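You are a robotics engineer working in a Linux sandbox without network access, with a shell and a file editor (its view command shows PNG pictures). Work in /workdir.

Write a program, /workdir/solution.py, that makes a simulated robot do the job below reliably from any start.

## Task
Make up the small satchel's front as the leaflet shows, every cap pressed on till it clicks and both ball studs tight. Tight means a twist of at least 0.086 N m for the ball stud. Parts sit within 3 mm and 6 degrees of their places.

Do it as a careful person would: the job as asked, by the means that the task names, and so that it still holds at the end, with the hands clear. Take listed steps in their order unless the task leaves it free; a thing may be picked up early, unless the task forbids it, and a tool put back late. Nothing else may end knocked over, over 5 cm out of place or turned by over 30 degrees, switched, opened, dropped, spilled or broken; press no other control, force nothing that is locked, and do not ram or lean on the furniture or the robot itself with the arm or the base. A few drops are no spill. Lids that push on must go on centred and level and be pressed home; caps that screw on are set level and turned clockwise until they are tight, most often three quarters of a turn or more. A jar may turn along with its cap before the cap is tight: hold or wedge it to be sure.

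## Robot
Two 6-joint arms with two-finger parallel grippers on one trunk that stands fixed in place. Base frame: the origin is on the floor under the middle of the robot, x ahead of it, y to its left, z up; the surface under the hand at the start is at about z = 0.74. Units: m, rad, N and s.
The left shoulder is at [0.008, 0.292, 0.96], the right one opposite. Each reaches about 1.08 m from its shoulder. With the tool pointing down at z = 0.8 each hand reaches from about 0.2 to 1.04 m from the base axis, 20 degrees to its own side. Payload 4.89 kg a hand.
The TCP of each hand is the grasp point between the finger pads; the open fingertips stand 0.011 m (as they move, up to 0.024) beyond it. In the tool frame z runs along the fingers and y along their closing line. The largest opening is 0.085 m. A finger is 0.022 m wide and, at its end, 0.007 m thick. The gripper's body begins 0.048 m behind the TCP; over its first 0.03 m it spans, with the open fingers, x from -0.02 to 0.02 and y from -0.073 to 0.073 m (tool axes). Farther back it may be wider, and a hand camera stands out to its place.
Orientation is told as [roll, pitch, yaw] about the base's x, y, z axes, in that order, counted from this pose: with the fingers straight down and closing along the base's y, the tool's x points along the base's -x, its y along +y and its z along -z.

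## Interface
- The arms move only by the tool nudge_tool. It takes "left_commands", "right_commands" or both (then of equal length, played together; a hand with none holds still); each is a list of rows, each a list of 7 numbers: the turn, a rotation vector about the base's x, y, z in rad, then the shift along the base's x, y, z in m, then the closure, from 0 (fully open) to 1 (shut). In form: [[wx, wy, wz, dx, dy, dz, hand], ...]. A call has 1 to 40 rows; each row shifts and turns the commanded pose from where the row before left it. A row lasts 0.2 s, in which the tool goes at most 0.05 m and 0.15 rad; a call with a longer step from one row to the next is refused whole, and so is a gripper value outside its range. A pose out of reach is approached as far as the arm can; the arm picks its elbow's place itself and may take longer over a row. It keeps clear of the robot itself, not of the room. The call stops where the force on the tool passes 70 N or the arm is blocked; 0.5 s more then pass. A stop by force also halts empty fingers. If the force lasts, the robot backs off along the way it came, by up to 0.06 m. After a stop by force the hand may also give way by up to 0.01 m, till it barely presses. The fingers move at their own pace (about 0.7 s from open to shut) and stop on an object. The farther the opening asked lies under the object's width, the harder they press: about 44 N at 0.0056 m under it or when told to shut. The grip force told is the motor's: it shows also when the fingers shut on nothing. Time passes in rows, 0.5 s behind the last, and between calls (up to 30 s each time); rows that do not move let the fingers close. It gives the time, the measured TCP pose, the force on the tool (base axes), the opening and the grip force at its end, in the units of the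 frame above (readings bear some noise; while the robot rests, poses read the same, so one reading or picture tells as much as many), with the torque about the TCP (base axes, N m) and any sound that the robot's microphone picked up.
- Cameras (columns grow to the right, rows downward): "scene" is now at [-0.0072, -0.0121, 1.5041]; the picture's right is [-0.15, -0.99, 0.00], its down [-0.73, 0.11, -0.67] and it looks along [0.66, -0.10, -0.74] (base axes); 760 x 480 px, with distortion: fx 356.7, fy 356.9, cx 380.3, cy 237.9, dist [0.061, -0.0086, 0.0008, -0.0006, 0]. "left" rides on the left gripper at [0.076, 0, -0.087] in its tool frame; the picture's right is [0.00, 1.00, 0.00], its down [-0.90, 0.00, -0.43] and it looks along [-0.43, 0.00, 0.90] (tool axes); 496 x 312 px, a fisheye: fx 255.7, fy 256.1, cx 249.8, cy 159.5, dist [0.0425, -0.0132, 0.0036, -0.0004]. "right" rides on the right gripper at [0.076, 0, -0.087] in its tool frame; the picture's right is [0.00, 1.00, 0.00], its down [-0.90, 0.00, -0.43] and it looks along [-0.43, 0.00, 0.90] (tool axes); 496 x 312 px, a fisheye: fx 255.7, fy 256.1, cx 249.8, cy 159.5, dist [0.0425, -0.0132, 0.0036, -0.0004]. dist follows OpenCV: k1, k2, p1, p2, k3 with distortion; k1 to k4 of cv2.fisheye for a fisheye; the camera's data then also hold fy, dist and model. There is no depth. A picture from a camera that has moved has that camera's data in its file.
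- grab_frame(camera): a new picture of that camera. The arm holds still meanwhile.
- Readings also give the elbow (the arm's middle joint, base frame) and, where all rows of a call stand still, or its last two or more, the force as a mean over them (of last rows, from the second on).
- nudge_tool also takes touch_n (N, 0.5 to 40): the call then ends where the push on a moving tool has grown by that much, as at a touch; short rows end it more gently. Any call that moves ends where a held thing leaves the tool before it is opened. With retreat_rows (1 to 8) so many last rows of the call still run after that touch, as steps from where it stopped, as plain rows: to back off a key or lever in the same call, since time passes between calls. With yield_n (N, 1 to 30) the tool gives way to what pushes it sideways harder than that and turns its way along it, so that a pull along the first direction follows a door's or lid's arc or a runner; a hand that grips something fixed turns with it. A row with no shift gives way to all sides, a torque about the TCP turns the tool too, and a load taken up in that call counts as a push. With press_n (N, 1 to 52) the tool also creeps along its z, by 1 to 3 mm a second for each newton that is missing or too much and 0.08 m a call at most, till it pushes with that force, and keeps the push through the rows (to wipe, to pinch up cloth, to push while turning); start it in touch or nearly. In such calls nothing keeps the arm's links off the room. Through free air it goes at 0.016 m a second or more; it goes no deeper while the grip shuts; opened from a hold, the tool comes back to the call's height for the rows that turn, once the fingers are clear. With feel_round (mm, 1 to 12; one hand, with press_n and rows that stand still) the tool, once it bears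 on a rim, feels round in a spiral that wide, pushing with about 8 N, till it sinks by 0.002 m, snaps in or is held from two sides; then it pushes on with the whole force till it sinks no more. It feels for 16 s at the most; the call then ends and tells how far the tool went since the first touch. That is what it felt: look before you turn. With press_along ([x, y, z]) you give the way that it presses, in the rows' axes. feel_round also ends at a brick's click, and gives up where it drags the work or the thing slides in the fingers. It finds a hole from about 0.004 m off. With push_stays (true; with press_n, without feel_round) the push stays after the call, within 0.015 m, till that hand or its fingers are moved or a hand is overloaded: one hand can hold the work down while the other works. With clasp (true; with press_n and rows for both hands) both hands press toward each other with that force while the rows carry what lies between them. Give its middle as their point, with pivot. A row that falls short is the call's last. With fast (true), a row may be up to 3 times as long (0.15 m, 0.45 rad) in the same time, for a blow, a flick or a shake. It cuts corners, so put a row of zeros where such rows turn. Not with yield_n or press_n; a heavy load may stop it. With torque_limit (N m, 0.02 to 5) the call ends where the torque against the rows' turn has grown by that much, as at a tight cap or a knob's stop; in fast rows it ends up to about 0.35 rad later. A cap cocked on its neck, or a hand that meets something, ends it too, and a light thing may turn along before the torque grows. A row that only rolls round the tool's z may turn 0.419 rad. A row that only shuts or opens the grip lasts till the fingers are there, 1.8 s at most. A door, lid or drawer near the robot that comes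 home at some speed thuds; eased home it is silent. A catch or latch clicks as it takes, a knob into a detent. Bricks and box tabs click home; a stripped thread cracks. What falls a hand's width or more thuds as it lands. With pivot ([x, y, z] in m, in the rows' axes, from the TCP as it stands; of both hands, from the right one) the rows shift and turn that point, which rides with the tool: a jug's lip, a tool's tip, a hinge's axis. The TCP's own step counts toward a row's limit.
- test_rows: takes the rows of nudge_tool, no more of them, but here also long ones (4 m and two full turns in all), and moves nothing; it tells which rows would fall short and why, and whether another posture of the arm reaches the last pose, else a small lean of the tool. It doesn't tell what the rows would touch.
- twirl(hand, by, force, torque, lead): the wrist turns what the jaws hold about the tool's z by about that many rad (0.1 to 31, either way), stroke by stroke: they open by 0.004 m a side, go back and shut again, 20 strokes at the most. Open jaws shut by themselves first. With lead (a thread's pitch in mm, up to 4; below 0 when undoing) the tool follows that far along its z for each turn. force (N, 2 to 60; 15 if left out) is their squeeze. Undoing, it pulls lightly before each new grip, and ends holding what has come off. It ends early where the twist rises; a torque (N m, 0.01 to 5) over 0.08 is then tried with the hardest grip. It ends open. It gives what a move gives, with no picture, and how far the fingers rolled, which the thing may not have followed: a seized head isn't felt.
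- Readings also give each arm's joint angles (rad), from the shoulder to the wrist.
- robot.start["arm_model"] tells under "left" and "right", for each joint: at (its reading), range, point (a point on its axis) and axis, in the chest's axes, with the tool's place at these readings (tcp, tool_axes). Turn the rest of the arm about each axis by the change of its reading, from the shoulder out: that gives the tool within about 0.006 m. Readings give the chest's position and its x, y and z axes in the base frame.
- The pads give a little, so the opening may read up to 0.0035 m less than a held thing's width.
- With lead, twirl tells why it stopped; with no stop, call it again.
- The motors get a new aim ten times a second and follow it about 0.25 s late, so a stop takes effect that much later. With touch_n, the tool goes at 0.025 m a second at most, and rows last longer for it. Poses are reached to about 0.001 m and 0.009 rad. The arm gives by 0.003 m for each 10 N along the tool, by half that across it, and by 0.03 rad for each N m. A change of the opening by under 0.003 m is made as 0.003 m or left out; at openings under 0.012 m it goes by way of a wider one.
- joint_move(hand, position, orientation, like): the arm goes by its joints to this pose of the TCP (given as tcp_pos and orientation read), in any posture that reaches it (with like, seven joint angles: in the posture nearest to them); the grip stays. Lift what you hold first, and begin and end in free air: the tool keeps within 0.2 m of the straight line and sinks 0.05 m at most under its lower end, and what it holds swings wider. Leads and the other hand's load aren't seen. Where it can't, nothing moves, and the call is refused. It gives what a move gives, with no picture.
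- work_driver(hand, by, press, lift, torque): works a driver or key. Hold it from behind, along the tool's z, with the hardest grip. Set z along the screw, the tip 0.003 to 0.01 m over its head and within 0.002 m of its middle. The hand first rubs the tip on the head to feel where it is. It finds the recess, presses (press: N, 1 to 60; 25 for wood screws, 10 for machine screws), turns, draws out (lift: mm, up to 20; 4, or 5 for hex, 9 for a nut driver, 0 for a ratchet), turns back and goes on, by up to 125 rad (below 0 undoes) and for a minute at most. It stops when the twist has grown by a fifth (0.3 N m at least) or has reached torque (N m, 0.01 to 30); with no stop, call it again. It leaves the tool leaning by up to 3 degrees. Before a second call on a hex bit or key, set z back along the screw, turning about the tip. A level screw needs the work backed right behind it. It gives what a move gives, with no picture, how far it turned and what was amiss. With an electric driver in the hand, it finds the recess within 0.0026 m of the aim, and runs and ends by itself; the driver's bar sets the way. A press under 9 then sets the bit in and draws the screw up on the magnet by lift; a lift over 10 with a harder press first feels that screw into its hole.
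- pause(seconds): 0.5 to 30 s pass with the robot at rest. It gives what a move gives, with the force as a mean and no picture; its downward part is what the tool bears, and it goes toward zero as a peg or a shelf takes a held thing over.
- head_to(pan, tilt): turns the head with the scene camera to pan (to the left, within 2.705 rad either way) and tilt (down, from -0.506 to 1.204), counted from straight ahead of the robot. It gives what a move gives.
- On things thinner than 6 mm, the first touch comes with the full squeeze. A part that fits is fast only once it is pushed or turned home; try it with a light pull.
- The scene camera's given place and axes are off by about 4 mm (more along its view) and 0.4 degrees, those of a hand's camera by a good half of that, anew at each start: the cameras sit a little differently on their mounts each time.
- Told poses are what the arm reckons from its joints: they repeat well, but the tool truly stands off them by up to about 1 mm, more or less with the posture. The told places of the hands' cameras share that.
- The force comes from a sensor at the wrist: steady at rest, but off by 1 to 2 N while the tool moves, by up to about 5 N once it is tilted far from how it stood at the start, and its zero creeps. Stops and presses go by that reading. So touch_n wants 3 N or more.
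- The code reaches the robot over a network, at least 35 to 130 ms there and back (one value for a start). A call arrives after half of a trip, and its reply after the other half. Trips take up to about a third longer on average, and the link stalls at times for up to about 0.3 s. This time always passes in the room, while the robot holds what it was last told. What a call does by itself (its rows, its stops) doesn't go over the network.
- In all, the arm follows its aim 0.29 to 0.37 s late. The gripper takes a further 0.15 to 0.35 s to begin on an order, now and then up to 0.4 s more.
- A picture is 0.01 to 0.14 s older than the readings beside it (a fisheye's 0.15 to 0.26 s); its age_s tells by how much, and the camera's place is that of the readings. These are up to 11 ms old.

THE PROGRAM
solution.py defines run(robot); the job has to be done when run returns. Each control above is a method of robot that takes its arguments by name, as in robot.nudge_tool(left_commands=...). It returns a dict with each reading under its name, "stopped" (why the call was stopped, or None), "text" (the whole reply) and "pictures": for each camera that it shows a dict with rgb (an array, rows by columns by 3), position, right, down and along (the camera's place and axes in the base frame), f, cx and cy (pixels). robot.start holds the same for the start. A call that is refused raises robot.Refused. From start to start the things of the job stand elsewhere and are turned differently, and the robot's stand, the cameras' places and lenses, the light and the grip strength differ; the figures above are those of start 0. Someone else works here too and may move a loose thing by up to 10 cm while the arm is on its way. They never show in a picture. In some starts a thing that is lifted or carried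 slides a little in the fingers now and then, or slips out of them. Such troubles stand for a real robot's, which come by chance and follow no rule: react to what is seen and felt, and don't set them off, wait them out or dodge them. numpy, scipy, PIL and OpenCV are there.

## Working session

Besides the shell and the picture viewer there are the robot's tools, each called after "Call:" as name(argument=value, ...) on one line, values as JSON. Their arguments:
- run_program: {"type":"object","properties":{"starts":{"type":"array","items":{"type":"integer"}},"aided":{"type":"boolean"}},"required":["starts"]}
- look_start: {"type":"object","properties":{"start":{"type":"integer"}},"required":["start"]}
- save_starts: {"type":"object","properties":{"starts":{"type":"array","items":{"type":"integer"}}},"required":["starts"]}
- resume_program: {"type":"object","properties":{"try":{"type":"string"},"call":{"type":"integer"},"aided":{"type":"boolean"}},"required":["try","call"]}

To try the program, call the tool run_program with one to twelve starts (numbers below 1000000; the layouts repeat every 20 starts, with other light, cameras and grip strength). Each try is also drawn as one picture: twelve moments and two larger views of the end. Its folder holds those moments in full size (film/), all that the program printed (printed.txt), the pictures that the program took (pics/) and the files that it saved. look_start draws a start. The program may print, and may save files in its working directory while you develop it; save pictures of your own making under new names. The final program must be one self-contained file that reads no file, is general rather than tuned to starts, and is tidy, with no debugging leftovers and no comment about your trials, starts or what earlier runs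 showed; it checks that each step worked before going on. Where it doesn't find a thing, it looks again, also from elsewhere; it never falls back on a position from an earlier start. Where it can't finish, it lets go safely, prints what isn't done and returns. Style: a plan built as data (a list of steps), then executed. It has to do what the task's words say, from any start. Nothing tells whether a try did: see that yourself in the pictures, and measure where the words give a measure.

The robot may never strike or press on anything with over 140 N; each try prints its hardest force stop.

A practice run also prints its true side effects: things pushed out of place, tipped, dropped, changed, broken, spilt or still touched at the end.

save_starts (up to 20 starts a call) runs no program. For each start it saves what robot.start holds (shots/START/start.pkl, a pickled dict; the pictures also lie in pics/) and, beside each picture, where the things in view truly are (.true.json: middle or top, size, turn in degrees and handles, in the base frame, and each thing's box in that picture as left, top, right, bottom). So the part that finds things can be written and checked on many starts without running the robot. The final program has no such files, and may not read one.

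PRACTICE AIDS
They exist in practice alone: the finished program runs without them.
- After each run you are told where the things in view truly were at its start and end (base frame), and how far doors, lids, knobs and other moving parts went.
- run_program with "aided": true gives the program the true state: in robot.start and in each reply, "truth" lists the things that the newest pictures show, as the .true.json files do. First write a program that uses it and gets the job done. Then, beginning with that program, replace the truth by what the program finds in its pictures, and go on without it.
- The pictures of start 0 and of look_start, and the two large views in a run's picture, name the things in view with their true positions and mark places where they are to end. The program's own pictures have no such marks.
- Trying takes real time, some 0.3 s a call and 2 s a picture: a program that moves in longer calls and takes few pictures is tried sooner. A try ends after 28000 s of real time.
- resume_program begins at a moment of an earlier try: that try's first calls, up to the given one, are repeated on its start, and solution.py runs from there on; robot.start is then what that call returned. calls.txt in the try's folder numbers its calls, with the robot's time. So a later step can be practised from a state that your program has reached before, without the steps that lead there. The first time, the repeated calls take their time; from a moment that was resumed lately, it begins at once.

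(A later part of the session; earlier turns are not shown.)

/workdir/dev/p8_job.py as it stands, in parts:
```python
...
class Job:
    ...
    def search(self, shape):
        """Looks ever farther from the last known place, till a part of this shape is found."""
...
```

Call:
run_program(starts=[5], aided=true)

```text
start 5: the program ran to its end; ended at 242 s after 207 calls; force stops 0; side effects: none; picture: runs/020_start5/film.png
truly, at the start (base frame, m): small satchel middle [0.638, -0.036, 0.77], turned -92.0 degrees; pocket panel middle [0.593, 0.237, 0.759], turned -84.0 degrees; flap panel middle [0.682, 0.247, 0.759], turned -84.0 degrees; cat badge middle [0.784, 0.258, 0.759], turned -84.0 degrees; closing strap middle [0.691, -0.261, 0.759], turned -79.0 degrees; ring tab middle [0.778, 0.336, 0.759], turned -84.0 degrees; silver concho middle [0.752, -0.347, 0.757], turned -79.0 degrees; closing strap middle [0.7, -0.309, 0.759], turned -79.0 degrees; ring tab middle [0.795, 0.18, 0.759], turned -84.0 degrees; silver concho middle [0.761, -0.392, 0.757], turned -79.0 degrees; ball stud middle [0.795, -0.354, 0.756], turned -69.0 degrees; ball stud middle [0.805, -0.383, 0.768], turned -79.0 degrees; rivet cap middle [0.62, -0.374, 0.758], turned -79.0 degrees; rivet cap middle [0.629, -0.418, 0.758], turned -79.0 degrees; rivet cap middle [0.638, -0.462, 0.758], turned -79.0 degrees; rivet cap middle [0.664, -0.365, 0.758], turned -79.0 degrees
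truly, at the end (base frame, m): small satchel middle [0.638, -0.036, 0.77], turned -92.0 degrees; pocket panel middle [0.593, 0.237, 0.759], turned -84.0 degrees; flap panel middle [0.682, 0.247, 0.759], turned -84.0 degrees; cat badge middle [0.784, 0.258, 0.759], turned -84.0 degrees; closing strap middle [0.691, -0.261, 0.759], turned -79.0 degrees; ring tab middle [0.778, 0.336, 0.759], turned -84.0 degrees; silver concho middle [0.383, 0.001, 0.742], turned -168.0 degrees; closing strap middle [0.443, -0.067, 0.742], turned -90.0 degrees; ring tab middle [0.795, 0.18, 0.759], turned -84.0 degrees; silver concho middle [0.761, -0.392, 0.757], turned -79.0 degrees; ball stud middle [0.795, -0.354, 0.756], turned -69.0 degrees; ball stud middle [0.805, -0.383, 0.768], turned -79.0 degrees; rivet cap middle [0.62, -0.374, 0.758], turned -79.0 degrees; rivet cap middle [0.376, -0.028, 0.743], turned 9.0 degrees; rivet cap middle [0.638, -0.462, 0.758], turned -79.0 degrees; rivet cap middle [0.664, -0.365, 0.758], turned -79.0 degrees
```

```bash
cd /workdir; grep -n "stretch" runs/020_start5/log.txt | cut -c24-260 | head -12; python3 - <<'EOF'
import re
for l in open('/workdir/runs/020_start5/log.txt'):
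    m=re.search(r'(left|right) (-?\d+) (-?\d+) (\d+) stretch (\S+) roll (\S+) low (\S+) (.*)',l)
    if m and 'fall' in m.group(8) or m and 'short' in m.group(8):
        t=m.group(8)
        if not t.startswith('All') and 'No row' not in t[:20]: print(m.groups()[:7], t[:110])
EOF
grep -n "before\|dragged\|after" runs/020_start5/log.txt | cut -c24-420
```

```text
ight -45 -150 27 stretch 0.60 roll 3.13 low 156 right hand would fall short: row 25 (row 25: joint 6 at its end (1 is at the shoulder); short by 0.014 m and 0.105 rad; another posture of the arm reaches the last pose) 
ight -45 -120 23 stretch 0.60 roll -2.86 low 156 every row is in reach 
ight -45 -90 20 stretch 0.56 roll -2.52 low 156 every row is in reach 
ight -45 -60 17 stretch 0.48 roll -2.02 low 156 every row is in reach 
ight -45 -30 13 stretch 0.39 roll -1.32 low 138 every row is in reach 
ight -45 0 11 stretch 0.32 roll -0.60 low 98 every row is in reach 
ight -45 30 11 stretch 0.27 roll -0.01 low 85 every row is in reach 
ight -45 60 11 stretch 0.25 roll 0.59 low 97 every row is in reach 
ight -45 90 11 stretch 0.29 roll 1.33 low 139 every row is in reach 
ight -45 120 12 stretch 0.39 roll 2.03 low 156 every row is in reach 
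ight -45 150 15 stretch 0.49 roll 2.51 low 156 every row is in reach 
ight 45 -150 27 stretch 0.27 roll 3.13 low 85 right hand would fall short: row 25 (row 25: joint 6 at its end (1 is at the shoulder); short by 0.009 m and 0.07 rad; another posture of the arm reaches the last pose) 
('right', '-45', '-150', '27', '0.60', '3.13', '156') right hand would fall short: row 25 (row 25: joint 6 at its end (1 is at the shoulder); short by 0.014 m and 0
('right', '45', '-150', '27', '0.27', '3.13', '85') right hand would fall short: row 25 (row 25: joint 6 at its end (1 is at the shoulder); short by 0.009 m and 0
('right', '70', '-150', '27', '0.30', '3.13', '-26') right hand would fall short: row 25, 26, 27 (row 25: joint 6 at its end (1 is at the shoulder); short by 0.013
('right', '70', '150', '17', '0.41', '1.77', '50') right hand would fall short: row 14, 15 (row 14: the arm would meet the robot's body; short by 0.025 m and 0.1
('right', '90', '-150', '28', '0.34', '3.14', '-65') right hand would fall short: row 24, 25, 26, 27, 28 (row 24: joint 4 at its end (1 is at the shoulder); short 
('right', '90', '-120', '25', '0.34', '-3.14', '-65') right hand would fall short: row 23, 24 (row 23: joint 4 at its end (1 is at the shoulder); short by 0.018 m a
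('right', '90', '150', '18', '0.54', '3.14', '-65') right hand would fall short: row 13, 14, 15, 16, 18 (row 13: the arm would meet the robot's body; short by 0.0
('left', '-45', '150', '21', '0.67', '-3.05', '156') left hand would fall short: row 18, 19 (row 18: joint 6 at its end (1 is at the shoulder); short by 0.017 m an
('left', '45', '150', '21', '0.35', '-2.98', '86') left hand would fall short: row 18, 19 (row 18: joint 6 at its end (1 is at the shoulder); short by 0.009 m an
('left', '70', '-150', '22', '0.50', '-1.49', '68') left hand would fall short: row 20 (row 20: the arm would meet the robot's body; short by 0.019 m and 0.105 ra
('left', '70', '150', '22', '0.38', '-3.05', '-26') left hand would fall short: row 19, 20 (row 19: joint 6 at its end (1 is at the shoulder); short by 0.015 m an
('left', '90', '-150', '23', '0.59', '-0.00', '35') left hand would fall short: row 21 (row 21: joint 5 at its end (1 is at the shoulder); short by 0.022 m and 0.
('left', '90', '-60', '15', '0.82', '-0.00', '35') left hand would fall short: row 13 (row 13: joint 3 at its end (1 is at the shoulder); short by 0.006 m and 0.
('left', '90', '90', '17', '0.46', '3.14', '-65') left hand would fall short: row 14, 15 (row 14: the arm can't take that pose from this posture; short by 0.007
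('left', '90', '120', '20', '0.39', '3.14', '-65') left hand would fall short: row 18, 20 (row 18: joint 6 at its end (1 is at the shoulder); short by 0.01 m and
('left', '90', '150', '23', '0.42', '-3.14', '-65') left hand would fall short: row 20, 23 (row 20: joint 6 at its end (1 is at the shoulder); short by 0.024 m an
before [array([420., -91., 742.])]
dragged None F[-1.5  0.5  3.6] (460.3 -91.4 767.2 y-0.2 t0.1) time: 137.9 | left_tcp_pos: [0.4198, 0.4193, 0.9986] | left_orientation: [0.004, 0.004, 0.002] | left_contact_force: [0.4, -0.1, 0.3] | left_moment: [0.01, 0.06, 0.01] | left_finger_gap: 0.085 | left_grasp_force: 0.0 | left_joint angles: [-0.377, -0.33, 0.0, 2.215, 1.883, 1.574, -0.375] | left_elbow: [-0.0661, 0.36
after 4 (0.04, 0, 0) [420. -91. 742.] [array([441., -90., 742.])]
dragged None F[-0.2 -2.9  9. ] (441.5 -60.6 767.5 y-0.2 t0.2) time: 147.2 | left_tcp_pos: [0.4197, 0.4192, 0.9987] | left_orientation: [0.004, 0.004, 0.002] | left_contact_force: [0.1, 0.0, 0.4] | left_moment: [0.0, 0.03, 0.0] | left_finger_gap: 0.085 | left_grasp_force: 0.1 | left_joint angles: [-0.377, -0.33, 0.0, 2.215, 1.883, 1.574, -0.375] | left_elbow: [-0.0661, 0.3629,
after 8 (0, 0.03, 0) [441. -90. 742.] [array([443., -65., 742.])]
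before [array([370., -51., 743.])]
dragged None F[-0.3 -0.1  0.5] (410.0 -50.8 767.6 y0.2 t0.3) time: 184.7 | left_tcp_pos: [0.4198, 0.4193, 0.9986] | left_orientation: [0.004, 0.004, 0.002] | left_contact_force: [-0.1, -0.1, 0.1] | left_moment: [0.01, -0.01, 0.01] | left_finger_gap: 0.085 | left_grasp_force: 0.0 | left_joint angles: [-0.377, -0.33, 0.0, 2.215, 1.883, 1.574, -0.375] | left_elbow: [-0.0661, 0.
after 4 (0.04, 0, 0) [370. -51. 743.] [array([373., -51., 743.])]
dragged None F[ 1.2 -2.1  6.6] (373.2 -20.3 770.4 y0.1 t0.2) time: 193.9 | left_tcp_pos: [0.4198, 0.4192, 0.9987] | left_orientation: [0.004, 0.004, 0.002] | left_contact_force: [0.1, -0.3, 0.2] | left_moment: [0.04, 0.02, 0.0] | left_finger_gap: 0.085 | left_grasp_force: 0.1 | left_joint angles: [-0.377, -0.33, 0.0, 2.215, 1.883, 1.574, -0.375] | left_elbow: [-0.0661, 0.362
after 8 (0, 0.03, 0) [373. -51. 743.] [array([375., -28., 743.])]
before [array([369., -10., 742.])]
dragged None F[-0.1  0.1  0.5] (409.1 -10.5 766.4 y-0.0 t0.4) time: 231.4 | left_tcp_pos: [0.4199, 0.4193, 0.9986] | left_orientation: [0.004, 0.004, 0.002] | left_contact_force: [0.0, 0.0, 0.1] | left_moment: [-0.02, -0.01, 0.0] | left_finger_gap: 0.085 | left_grasp_force: 0.0 | left_joint angles: [-0.377, -0.33, 0.0, 2.215, 1.883, 1.574, -0.375] | left_elbow: [-0.0661, 0.36
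after 4 (0.04, 0, 0) [369. -10. 742.] [array([382., -12., 742.])]
dragged None F[-0.3  1.7  6.6] (382.2 19.2 766.8 y-0.0 t0.1) time: 240.4 | left_tcp_pos: [0.4197, 0.4193, 0.9986] | left_orientation: [0.004, 0.004, 0.002] | left_contact_force: [0.1, -0.6, 0.1] | left_moment: [0.08, 0.02, 0.01] | left_finger_gap: 0.085 | left_grasp_force: 0.1 | left_joint angles: [-0.377, -0.33, 0.0, 2.215, 1.883, 1.574, -0.375] | left_elbow: [-0.0661, 0.36
after 8 (0, 0.03, 0) [382. -12. 742.] [array([383.,   1., 742.])]
```

```bash
cd /workdir; for s in 44 45; do grep -n "twirl" runs/019_start$s/log.txt | cut -c1-260; done; grep -h "grip" runs/019_start4[0-5]/log.txt | grep "asked 7.8" | awk '{print $(NF-3), $(NF-2)}' | head -50 | tr '\n' ' '; grep -n "twirl" runs/01[0-4]*/printed.txt | head -20 | cut -c1-250
```

```text
354:[ 424  787.0 p91]      > twirl []  {'fingers rolled': 12.008, 'strokes': 5}
355:[ 431  841.2 p91]      > twirl []  {'fingers rolled': 12.008, 'strokes': 5}
356:[ 435  891.0 p91]      > twirl []  {'fingers rolled': 12.008, 'strokes': 5}
357:[ 437  964.2 p91]      > twirl []  {'fingers rolled': 10.594, 'strokes': 8}
358:[ 444 1028.0 p91]      > twirl [] it turns too hard, or the strokes slip, at about 0.13 N m {'fingers rolled': 6.562, 'strokes': 7}
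359:[ 446 1083.5 p91]      > twirl [] it turns too hard, or the strokes slip, at about 0.14 N m {'fingers rolled': 6.562, 'strokes': 7}
360:[ 448 1131.3 p91]      > twirl [] it turns too hard, or the strokes slip, at about 0.14 N m {'fingers rolled': 7.278, 'strokes': 5}
361:[ 453 1199.3 p91]      > twirl []  {'fingers rolled': 12.008, 'strokes': 6}
362:[ 457 1249.7 p91]      > twirl [] it turns too hard, or the strokes slip, at about 0.14 N m {'fingers rolled': 6.929, 'strokes': 5}
349:[ 412  732.2 p91]      > twirl []  {'fingers rolled': 12.008, 'strokes': 5}
350:[ 415  780.2 p91]      > twirl []  {'fingers rolled': 12.008, 'strokes': 5}
351:[ 421  831.8 p91]      > twirl []  {'fingers rolled': 12.008, 'strokes': 5}
352:[ 428  873.5 p91]      > twirl [] the twist at the wrist rose to the torque asked for {'fingers rolled': 3.089, 'strokes': 4}
353:[ 430  904.2 p91]      > twirl [] the twist at the wrist rose to the torque asked for {'fingers rolled': 2.635, 'strokes': 4}
403:[ 510 1073.4 p110]      > twirl []  {'fingers rolled': 12.008, 'strokes': 5}
404:[ 517 1126.3 p110]      > twirl []  {'fingers rolled': 12.008, 'strokes': 5}
405:[ 519 1173.1 p110]      > twirl []  {'fingers rolled': 12.008, 'strokes': 5}
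406:[ 526 1212.6 p110]      > twirl [] it turns too hard, or the strokes slip, at about 0.14 N m {'fingers rolled': 2.81, 'strokes': 4}
407:[ 530 1244.6 p110]      > twirl [] it turns too hard, or the strokes slip, at about 0.14 N m {'fingers rolled': 2.81, 'strokes': 4}
408:[ 534 1278.1 p110]      > twirl [] the twist at the wrist rose to the torque asked for {'fingers rolled': 3.264, 'strokes': 4}
409:[ 537 1309.4 p110]      > twirl [] the twist at the wrist rose to the torque asked for {'fingers rolled': 2.81, 'strokes': 4}
F[ 0. 27 F[0.2 F[ 0. F[ 0.1 26 F[-0.1 F[ 0.6 29 F[-0.2 29 F[-0.3 30 F[-0.7 29 F[-0.7 30 F[-0.2 35 F[-1. 20 F[-0.1 F[ 0.3 20 F[-0.5 F[ 0.1 19 F[-0.4 20 F[-0.3 32 F[-0.3 30 F[-0.4 21 F[-0.1 F[ 0. 21 F[0.2 F[-0.3 -0.1 21 F[-0.4 21 F[0. F[ 0. 22 F[-0.5 22 F[-0.8 21 F[0.3 22 F[0. 22 F[-0.4 runs/011_start3/printed.txt:19: twirl0 [    0.25     0.44     4.25    -3.32     0.69 -2051.63] F [-0.5 -0.5  0. ] M [ 0.09 -0.06  0.  ] gap 24.7 grip 0.1 ['fingers rolled: 1.501', 'strokes: 2']
runs/011_start3/printed.txt:20: twirl1 [    0.15     0.31     4.45    11.92     5.74 -1461.64] F [-0.9 -0.5  0. ] M [ 0.08 -0.13 -0.01] gap 24.7 grip 0.1 ['fingers rolled: 1.501', 'strokes: 2']
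runs/011_start3/printed.txt:21: twirl2 [    0.65     1.22     4.3     18.01     3.39 -1913.64] F [-0.3 -0.1  0.7] M [ 0.03 -0.04  0.  ] gap 24.7 grip 0.1 ['fingers rolled: 1.501', 'strokes: 2']
runs/011_start3/printed.txt:22: twirl3 [    0.45     1.19     4.34    20.51    -2.8  -1316.66] F [-0.3 -0.1  0.1] M [ 0.03 -0.05  0.  ] gap 24.7 grip 0.0 ['fingers rolled: 1.501', 'strokes: 2']
runs/011_start3/printed.txt:23: twirl4 [    0.24     0.8      4.21    22.39    -4.69 -1771.66] F [-0.5  0.2  0.7] M [-0.03 -0.07  0.02] gap 24.7 grip 0.2 ['fingers rolled: 1.501', 'strokes: 2']
runs/011_start3/printed.txt:24: twirl5 [    0.04     1.12     4.28    21.17    -8.12 -1180.63] F [-1.1 -0.4  0. ] M [ 0.07 -0.15 -0.02] gap 24.3 grip 0.0 ['fingers rolled: 1.501', 'strokes: 2']
runs/011_start3/printed.txt:25: twirl6 [    0.09     0.56     3.97    22.22    -7.84 -1634.65] F [-0.1  0.4  0.6] M [-0.06 -0.01  0.  ] gap 25.1 grip 0.0 ['fingers rolled: 1.501', 'strokes: 2']
runs/011_start3/printed.txt:26: twirl7 [    0.26     1.01     3.74    25.36    -3.98 -2086.65] F [ 0.  -1.   0.4] M [0.16 0.01 0.02] gap 24.7 grip 0.1 ['fingers rolled: 1.501', 'strokes: 2']
runs/012_start3/printed.txt:2: twirl0 [ -1.11   0.24   1.97  -9.93   8.72 566.03] F [-0.5 -0.4  0.2] M [ 0.07 -0.06 -0.01] gap 24.7 grip 0.1 ['fingers rolled: 12.008', 'strokes: 6']
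runs/012_start3/printed.txt:5: twirl1 [ -0.9    0.26   0.98   3.17 -10.69 575.99] F [-0.4  0.2  0.5] M [-0.01 -0.03  0.  ] gap 25.1 grip 0.1 ['fingers rolled: 12.008', 'strokes: 6']
runs/012_start3/printed.txt:8: twirl2 [   0.22   -0.37    1.9     2.31    1.65 -328.  ] F [-1.  -0.2  0.1] M [ 0.05 -0.14  0.  ] gap 24.7 grip 0.1 ['fingers rolled: 0.157', 'strokes: 2', 'stopped: the twist at the wrist rose to the torque asked for']
runs/012_start3/printed.txt:11: twirl3 [ -0.11  -0.29   2.07  -0.96   2.02 -44.  ] F [ 0.2 -0.1  1. ] M [0.03 0.03 0.01] gap 24.7 grip 0.0 ['fingers rolled: 0.0', 'strokes: 2', 'stopped: the twist at the wrist rose to the torque asked for']
```

```bash
cd /workdir; sed -n 345,378p runs/019_start44/log.txt | cut -c1-200; sed -n 345,358p runs/019_start45/log.txt | cut -c1-200;  sed -n 400,415p runs/019_start45/log.txt | cut -c1-200
```

```text
[ 406  713.9 p90]   =feel 0.5 xy [0.08 0.65] F[0.  0.  0.1] ()
[ 407  716.1 p90]   =set_gap asked 10.5 gap 16.3 grip 20 F[ 0.   0.  -0.1]
[ 408  717.8 p90]  put_on screw the ball stud at (-54.1, -44.1) mm (-54.1 -44.1 12.0 y90.0 t0.0)
[ 412  723.8 p91]    judged in check_load ball stud(577.5 -87.0 806.8 y-5.2 t0.3) s0.59 col 1.00 d [ 0.42  0.77 -0.08 -0.   -0.    0.  ]
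[ 412  723.8 p91]   =check_load gap 16.3 grip 21 load (0.3 0.1 -27.3 y-0.0 t0.1)
[ 412  723.8 p91]   =check_satchel True (616.5 -144.8 782.0 y-94.7 t0.0)
[ 415  728.9 p91]   =feel 5.2 xy [-0.07  0.03] F[-0.3  0.   0.4] (4,)
[ 415  728.9 p91]  screw_tight screw the ball stud at (-54.1, -44.1) mm
[ 417  732.9 p91]   =set_gap asked 24.5 gap 25.2 grip 0 F[-0.6  0.6  0.1]
[ 424  787.0 p91]      > twirl []  {'fingers rolled': 12.008, 'strokes': 5}
[ 431  841.2 p91]      > twirl []  {'fingers rolled': 12.008, 'strokes': 5}
[ 435  891.0 p91]      > twirl []  {'fingers rolled': 12.008, 'strokes': 5}
[ 437  964.2 p91]      > twirl []  {'fingers rolled': 10.594, 'strokes': 8}
[ 444 1028.0 p91]      > twirl [] it turns too hard, or the strokes slip, at about 0.13 N m {'fingers rolled': 6.562, 'strokes': 7}
[ 446 1083.5 p91]      > twirl [] it turns too hard, or the strokes slip, at about 0.14 N m {'fingers rolled': 6.562, 'strokes': 7}
[ 448 1131.3 p91]      > twirl [] it turns too hard, or the strokes slip, at about 0.14 N m {'fingers rolled': 7.278, 'strokes': 5}
[ 453 1199.3 p91]      > twirl []  {'fingers rolled': 12.008, 'strokes': 6}
[ 457 1249.7 p91]      > twirl [] it turns too hard, or the strokes slip, at about 0.14 N m {'fingers rolled': 6.929, 'strokes': 5}
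[ 458 1250.9 p91]   =set_gap asked 26.5 gap 25.2 grip 0 F[-0.6  0.2  0.3]
[ 459 1252.5 p91]  !! screw_tight Trouble the ball stud does not get tight
[ 459 1252.5 p91]  recover
[ 466 1261.2 p94]   =note_parts 
          ball stud(576.7 -87.3 794.0 y0.0 t0.0) s0.56
[ 466 1261.2 p94]  =choose Move right ball stud(576.7 -87.3 794.0 y0.0 t0.0) s0.56 c0.0 hand(576.7 -87.3 820.6 y0.0 t0.0) -> (577.0 -87.3 820.6 y-4.7 t0.0) final
[ 472 1270.8 p97]  =note_parts 
          ball stud(576.6 -87.2 794.0 y0.0 t0.0) s0.54
[ 472 1270.8 p97]  =choose Move right ball stud(576.6 -87.2 794.0 y0.0 t0.0) s0.54 c0.0 hand(576.6 -87.2 820.6 y0.0 t0.0) -> (577.0 -87.3 820.6 y-4.7 t0.0) final
[ 472 1270.8 p97]  pick Move right ball stud(576.6 -87.2 794.0 y0.0 t0.0) s0.54 c0.0 hand(576.6 -87.2 820.6 y0.0 t0.0) -> (577.0 -87.3 820.6 y-4.7 t0.0) final
[ 476 1277.2 p99]   judged in pick ball stud(576.5 -87.5 794.0 y0.0 t0.0) s0.64 col 1.00 d [-0.08 -0.27  0.04 -0.    0.   -0.  ]
[ 476 1277.2 p99]   judged in pick ball stud(576.5 -87.5 794.0 y-0.0 t0.0) s0.63 col 1.00 d [-0. -0. -0. -0.  0. -0.]
[ 478 1281.0 p99]   =feel 0.1 xy [-0.03  0.1 ] F[-0.5  0.1  0.4] ()
[ 479 1283.2 p99]   =set_gap asked 10.5 gap 16.3 grip 21 F[-0.3  0.2  0.3]
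[ 480 1284.8 p99]  put_on screw the ball stud at (-54.1, -44.1) mm (-54.1 -44.1 12.0 y90.0 t0.0)
[ 482 1286.0 p100]    judged in check_load ball stud(576.9 -86.5 806.6 y-4.7 t0.2) s0.40 col 1.00 d [-0.1   0.03  0.02 -0.    0.   -0.  ]
[ 397  666.8 p91]   =check_satchel True (622.8 -34.7 782.0 y-91.8 t0.0)
[ 403  675.7 p91]   =feel 3.7 xy [ 0.15 -0.4 ] F[-0.2 -0.3  0.7] (4,)
[ 403  675.7 p91]  screw_tight screw the ball stud at (-54.1, -44.1) mm
[ 405  679.9 p91]   =set_gap asked 24.5 gap 24.3 grip 0 F[-0.4  0.6  0.5]
[ 412  732.2 p91]      > twirl []  {'fingers rolled': 12.008, 'strokes': 5}
[ 415  780.2 p91]      > twirl []  {'fingers rolled': 12.008, 'strokes': 5}
[ 421  831.8 p91]      > twirl []  {'fingers rolled': 12.008, 'strokes': 5}
[ 428  873.5 p91]      > twirl [] the twist at the wrist rose to the torque asked for {'fingers rolled': 3.089, 'strokes': 4}
[ 430  904.2 p91]      > twirl [] the twist at the wrist rose to the torque asked for {'fingers rolled': 2.635, 'strokes': 4}
[ 431  905.4 p91]   =set_gap asked 26.5 gap 25.3 grip 0 F[0.2 0.2 0.6]
[ 432  906.9 p91]  confirm screw the ball stud at (-54.1, -44.1) mm
[ 433  906.9 p92]   =check_satchel True (623.0 -34.0 782.0 y-92.0 t0.0)
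[ 433  906.9 p92]   judged in confirm ball stud(580.9 21.5 793.5 y-92.0 t0.0) s0.60 col 1.00 d [ 0.12 -0.09 -0.53  0.    0.    0.  ]
[ 433  906.9 p92]  ====== 19 screw the ball stud at (54.1, -44.1) mm cpu 97
[ 501 1016.4 p110]   =feel 6.9 xy [-0.12 -0.31] F[-0.2  0.1  0.1] (4,)
[ 501 1016.4 p110]  screw_tight screw the ball stud at (54.1, -44.1) mm
[ 503 1020.7 p110]   =set_gap asked 24.5 gap 25.3 grip 0 F[-0.4  0.  -0.2]
[ 510 1073.4 p110]      > twirl []  {'fingers rolled': 12.008, 'strokes': 5}
[ 517 1126.3 p110]      > twirl []  {'fingers rolled': 12.008, 'strokes': 5}
[ 519 1173.1 p110]      > twirl []  {'fingers rolled': 12.008, 'strokes': 5}
[ 526 1212.6 p110]      > twirl [] it turns too hard, or the strokes slip, at about 0.14 N m {'fingers rolled': 2.81, 'strokes': 4}
[ 530 1244.6 p110]      > twirl [] it turns too hard, or the strokes slip, at about 0.14 N m {'fingers rolled': 2.81, 'strokes': 4}
[ 534 1278.1 p110]      > twirl [] the twist at the wrist rose to the torque asked for {'fingers rolled': 3.264, 'strokes': 4}
[ 537 1309.4 p110]      > twirl [] the twist at the wrist rose to the torque asked for {'fingers rolled': 2.81, 'strokes': 4}
[ 538 1310.5 p110]   =set_gap asked 26.5 gap 25.3 grip 0 F[ 0.1 -0.1  0.6]
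[ 539 1312.0 p110]  confirm screw the ball stud at (54.1, -44.1) mm
[ 540 1312.0 p111]   =check_satchel True (623.1 -32.8 782.0 y-92.2 t0.0)
[ 540 1312.0 p111]   judged in confirm ball stud(577.0 -85.4 793.8 y-92.2 t0.0) s0.65 col 1.00 d [ 0.06 -0.16 -0.19 -0.   -0.   -0.  ]
[ 541 1315.2 p111]  END cpu 112 real 3258
```

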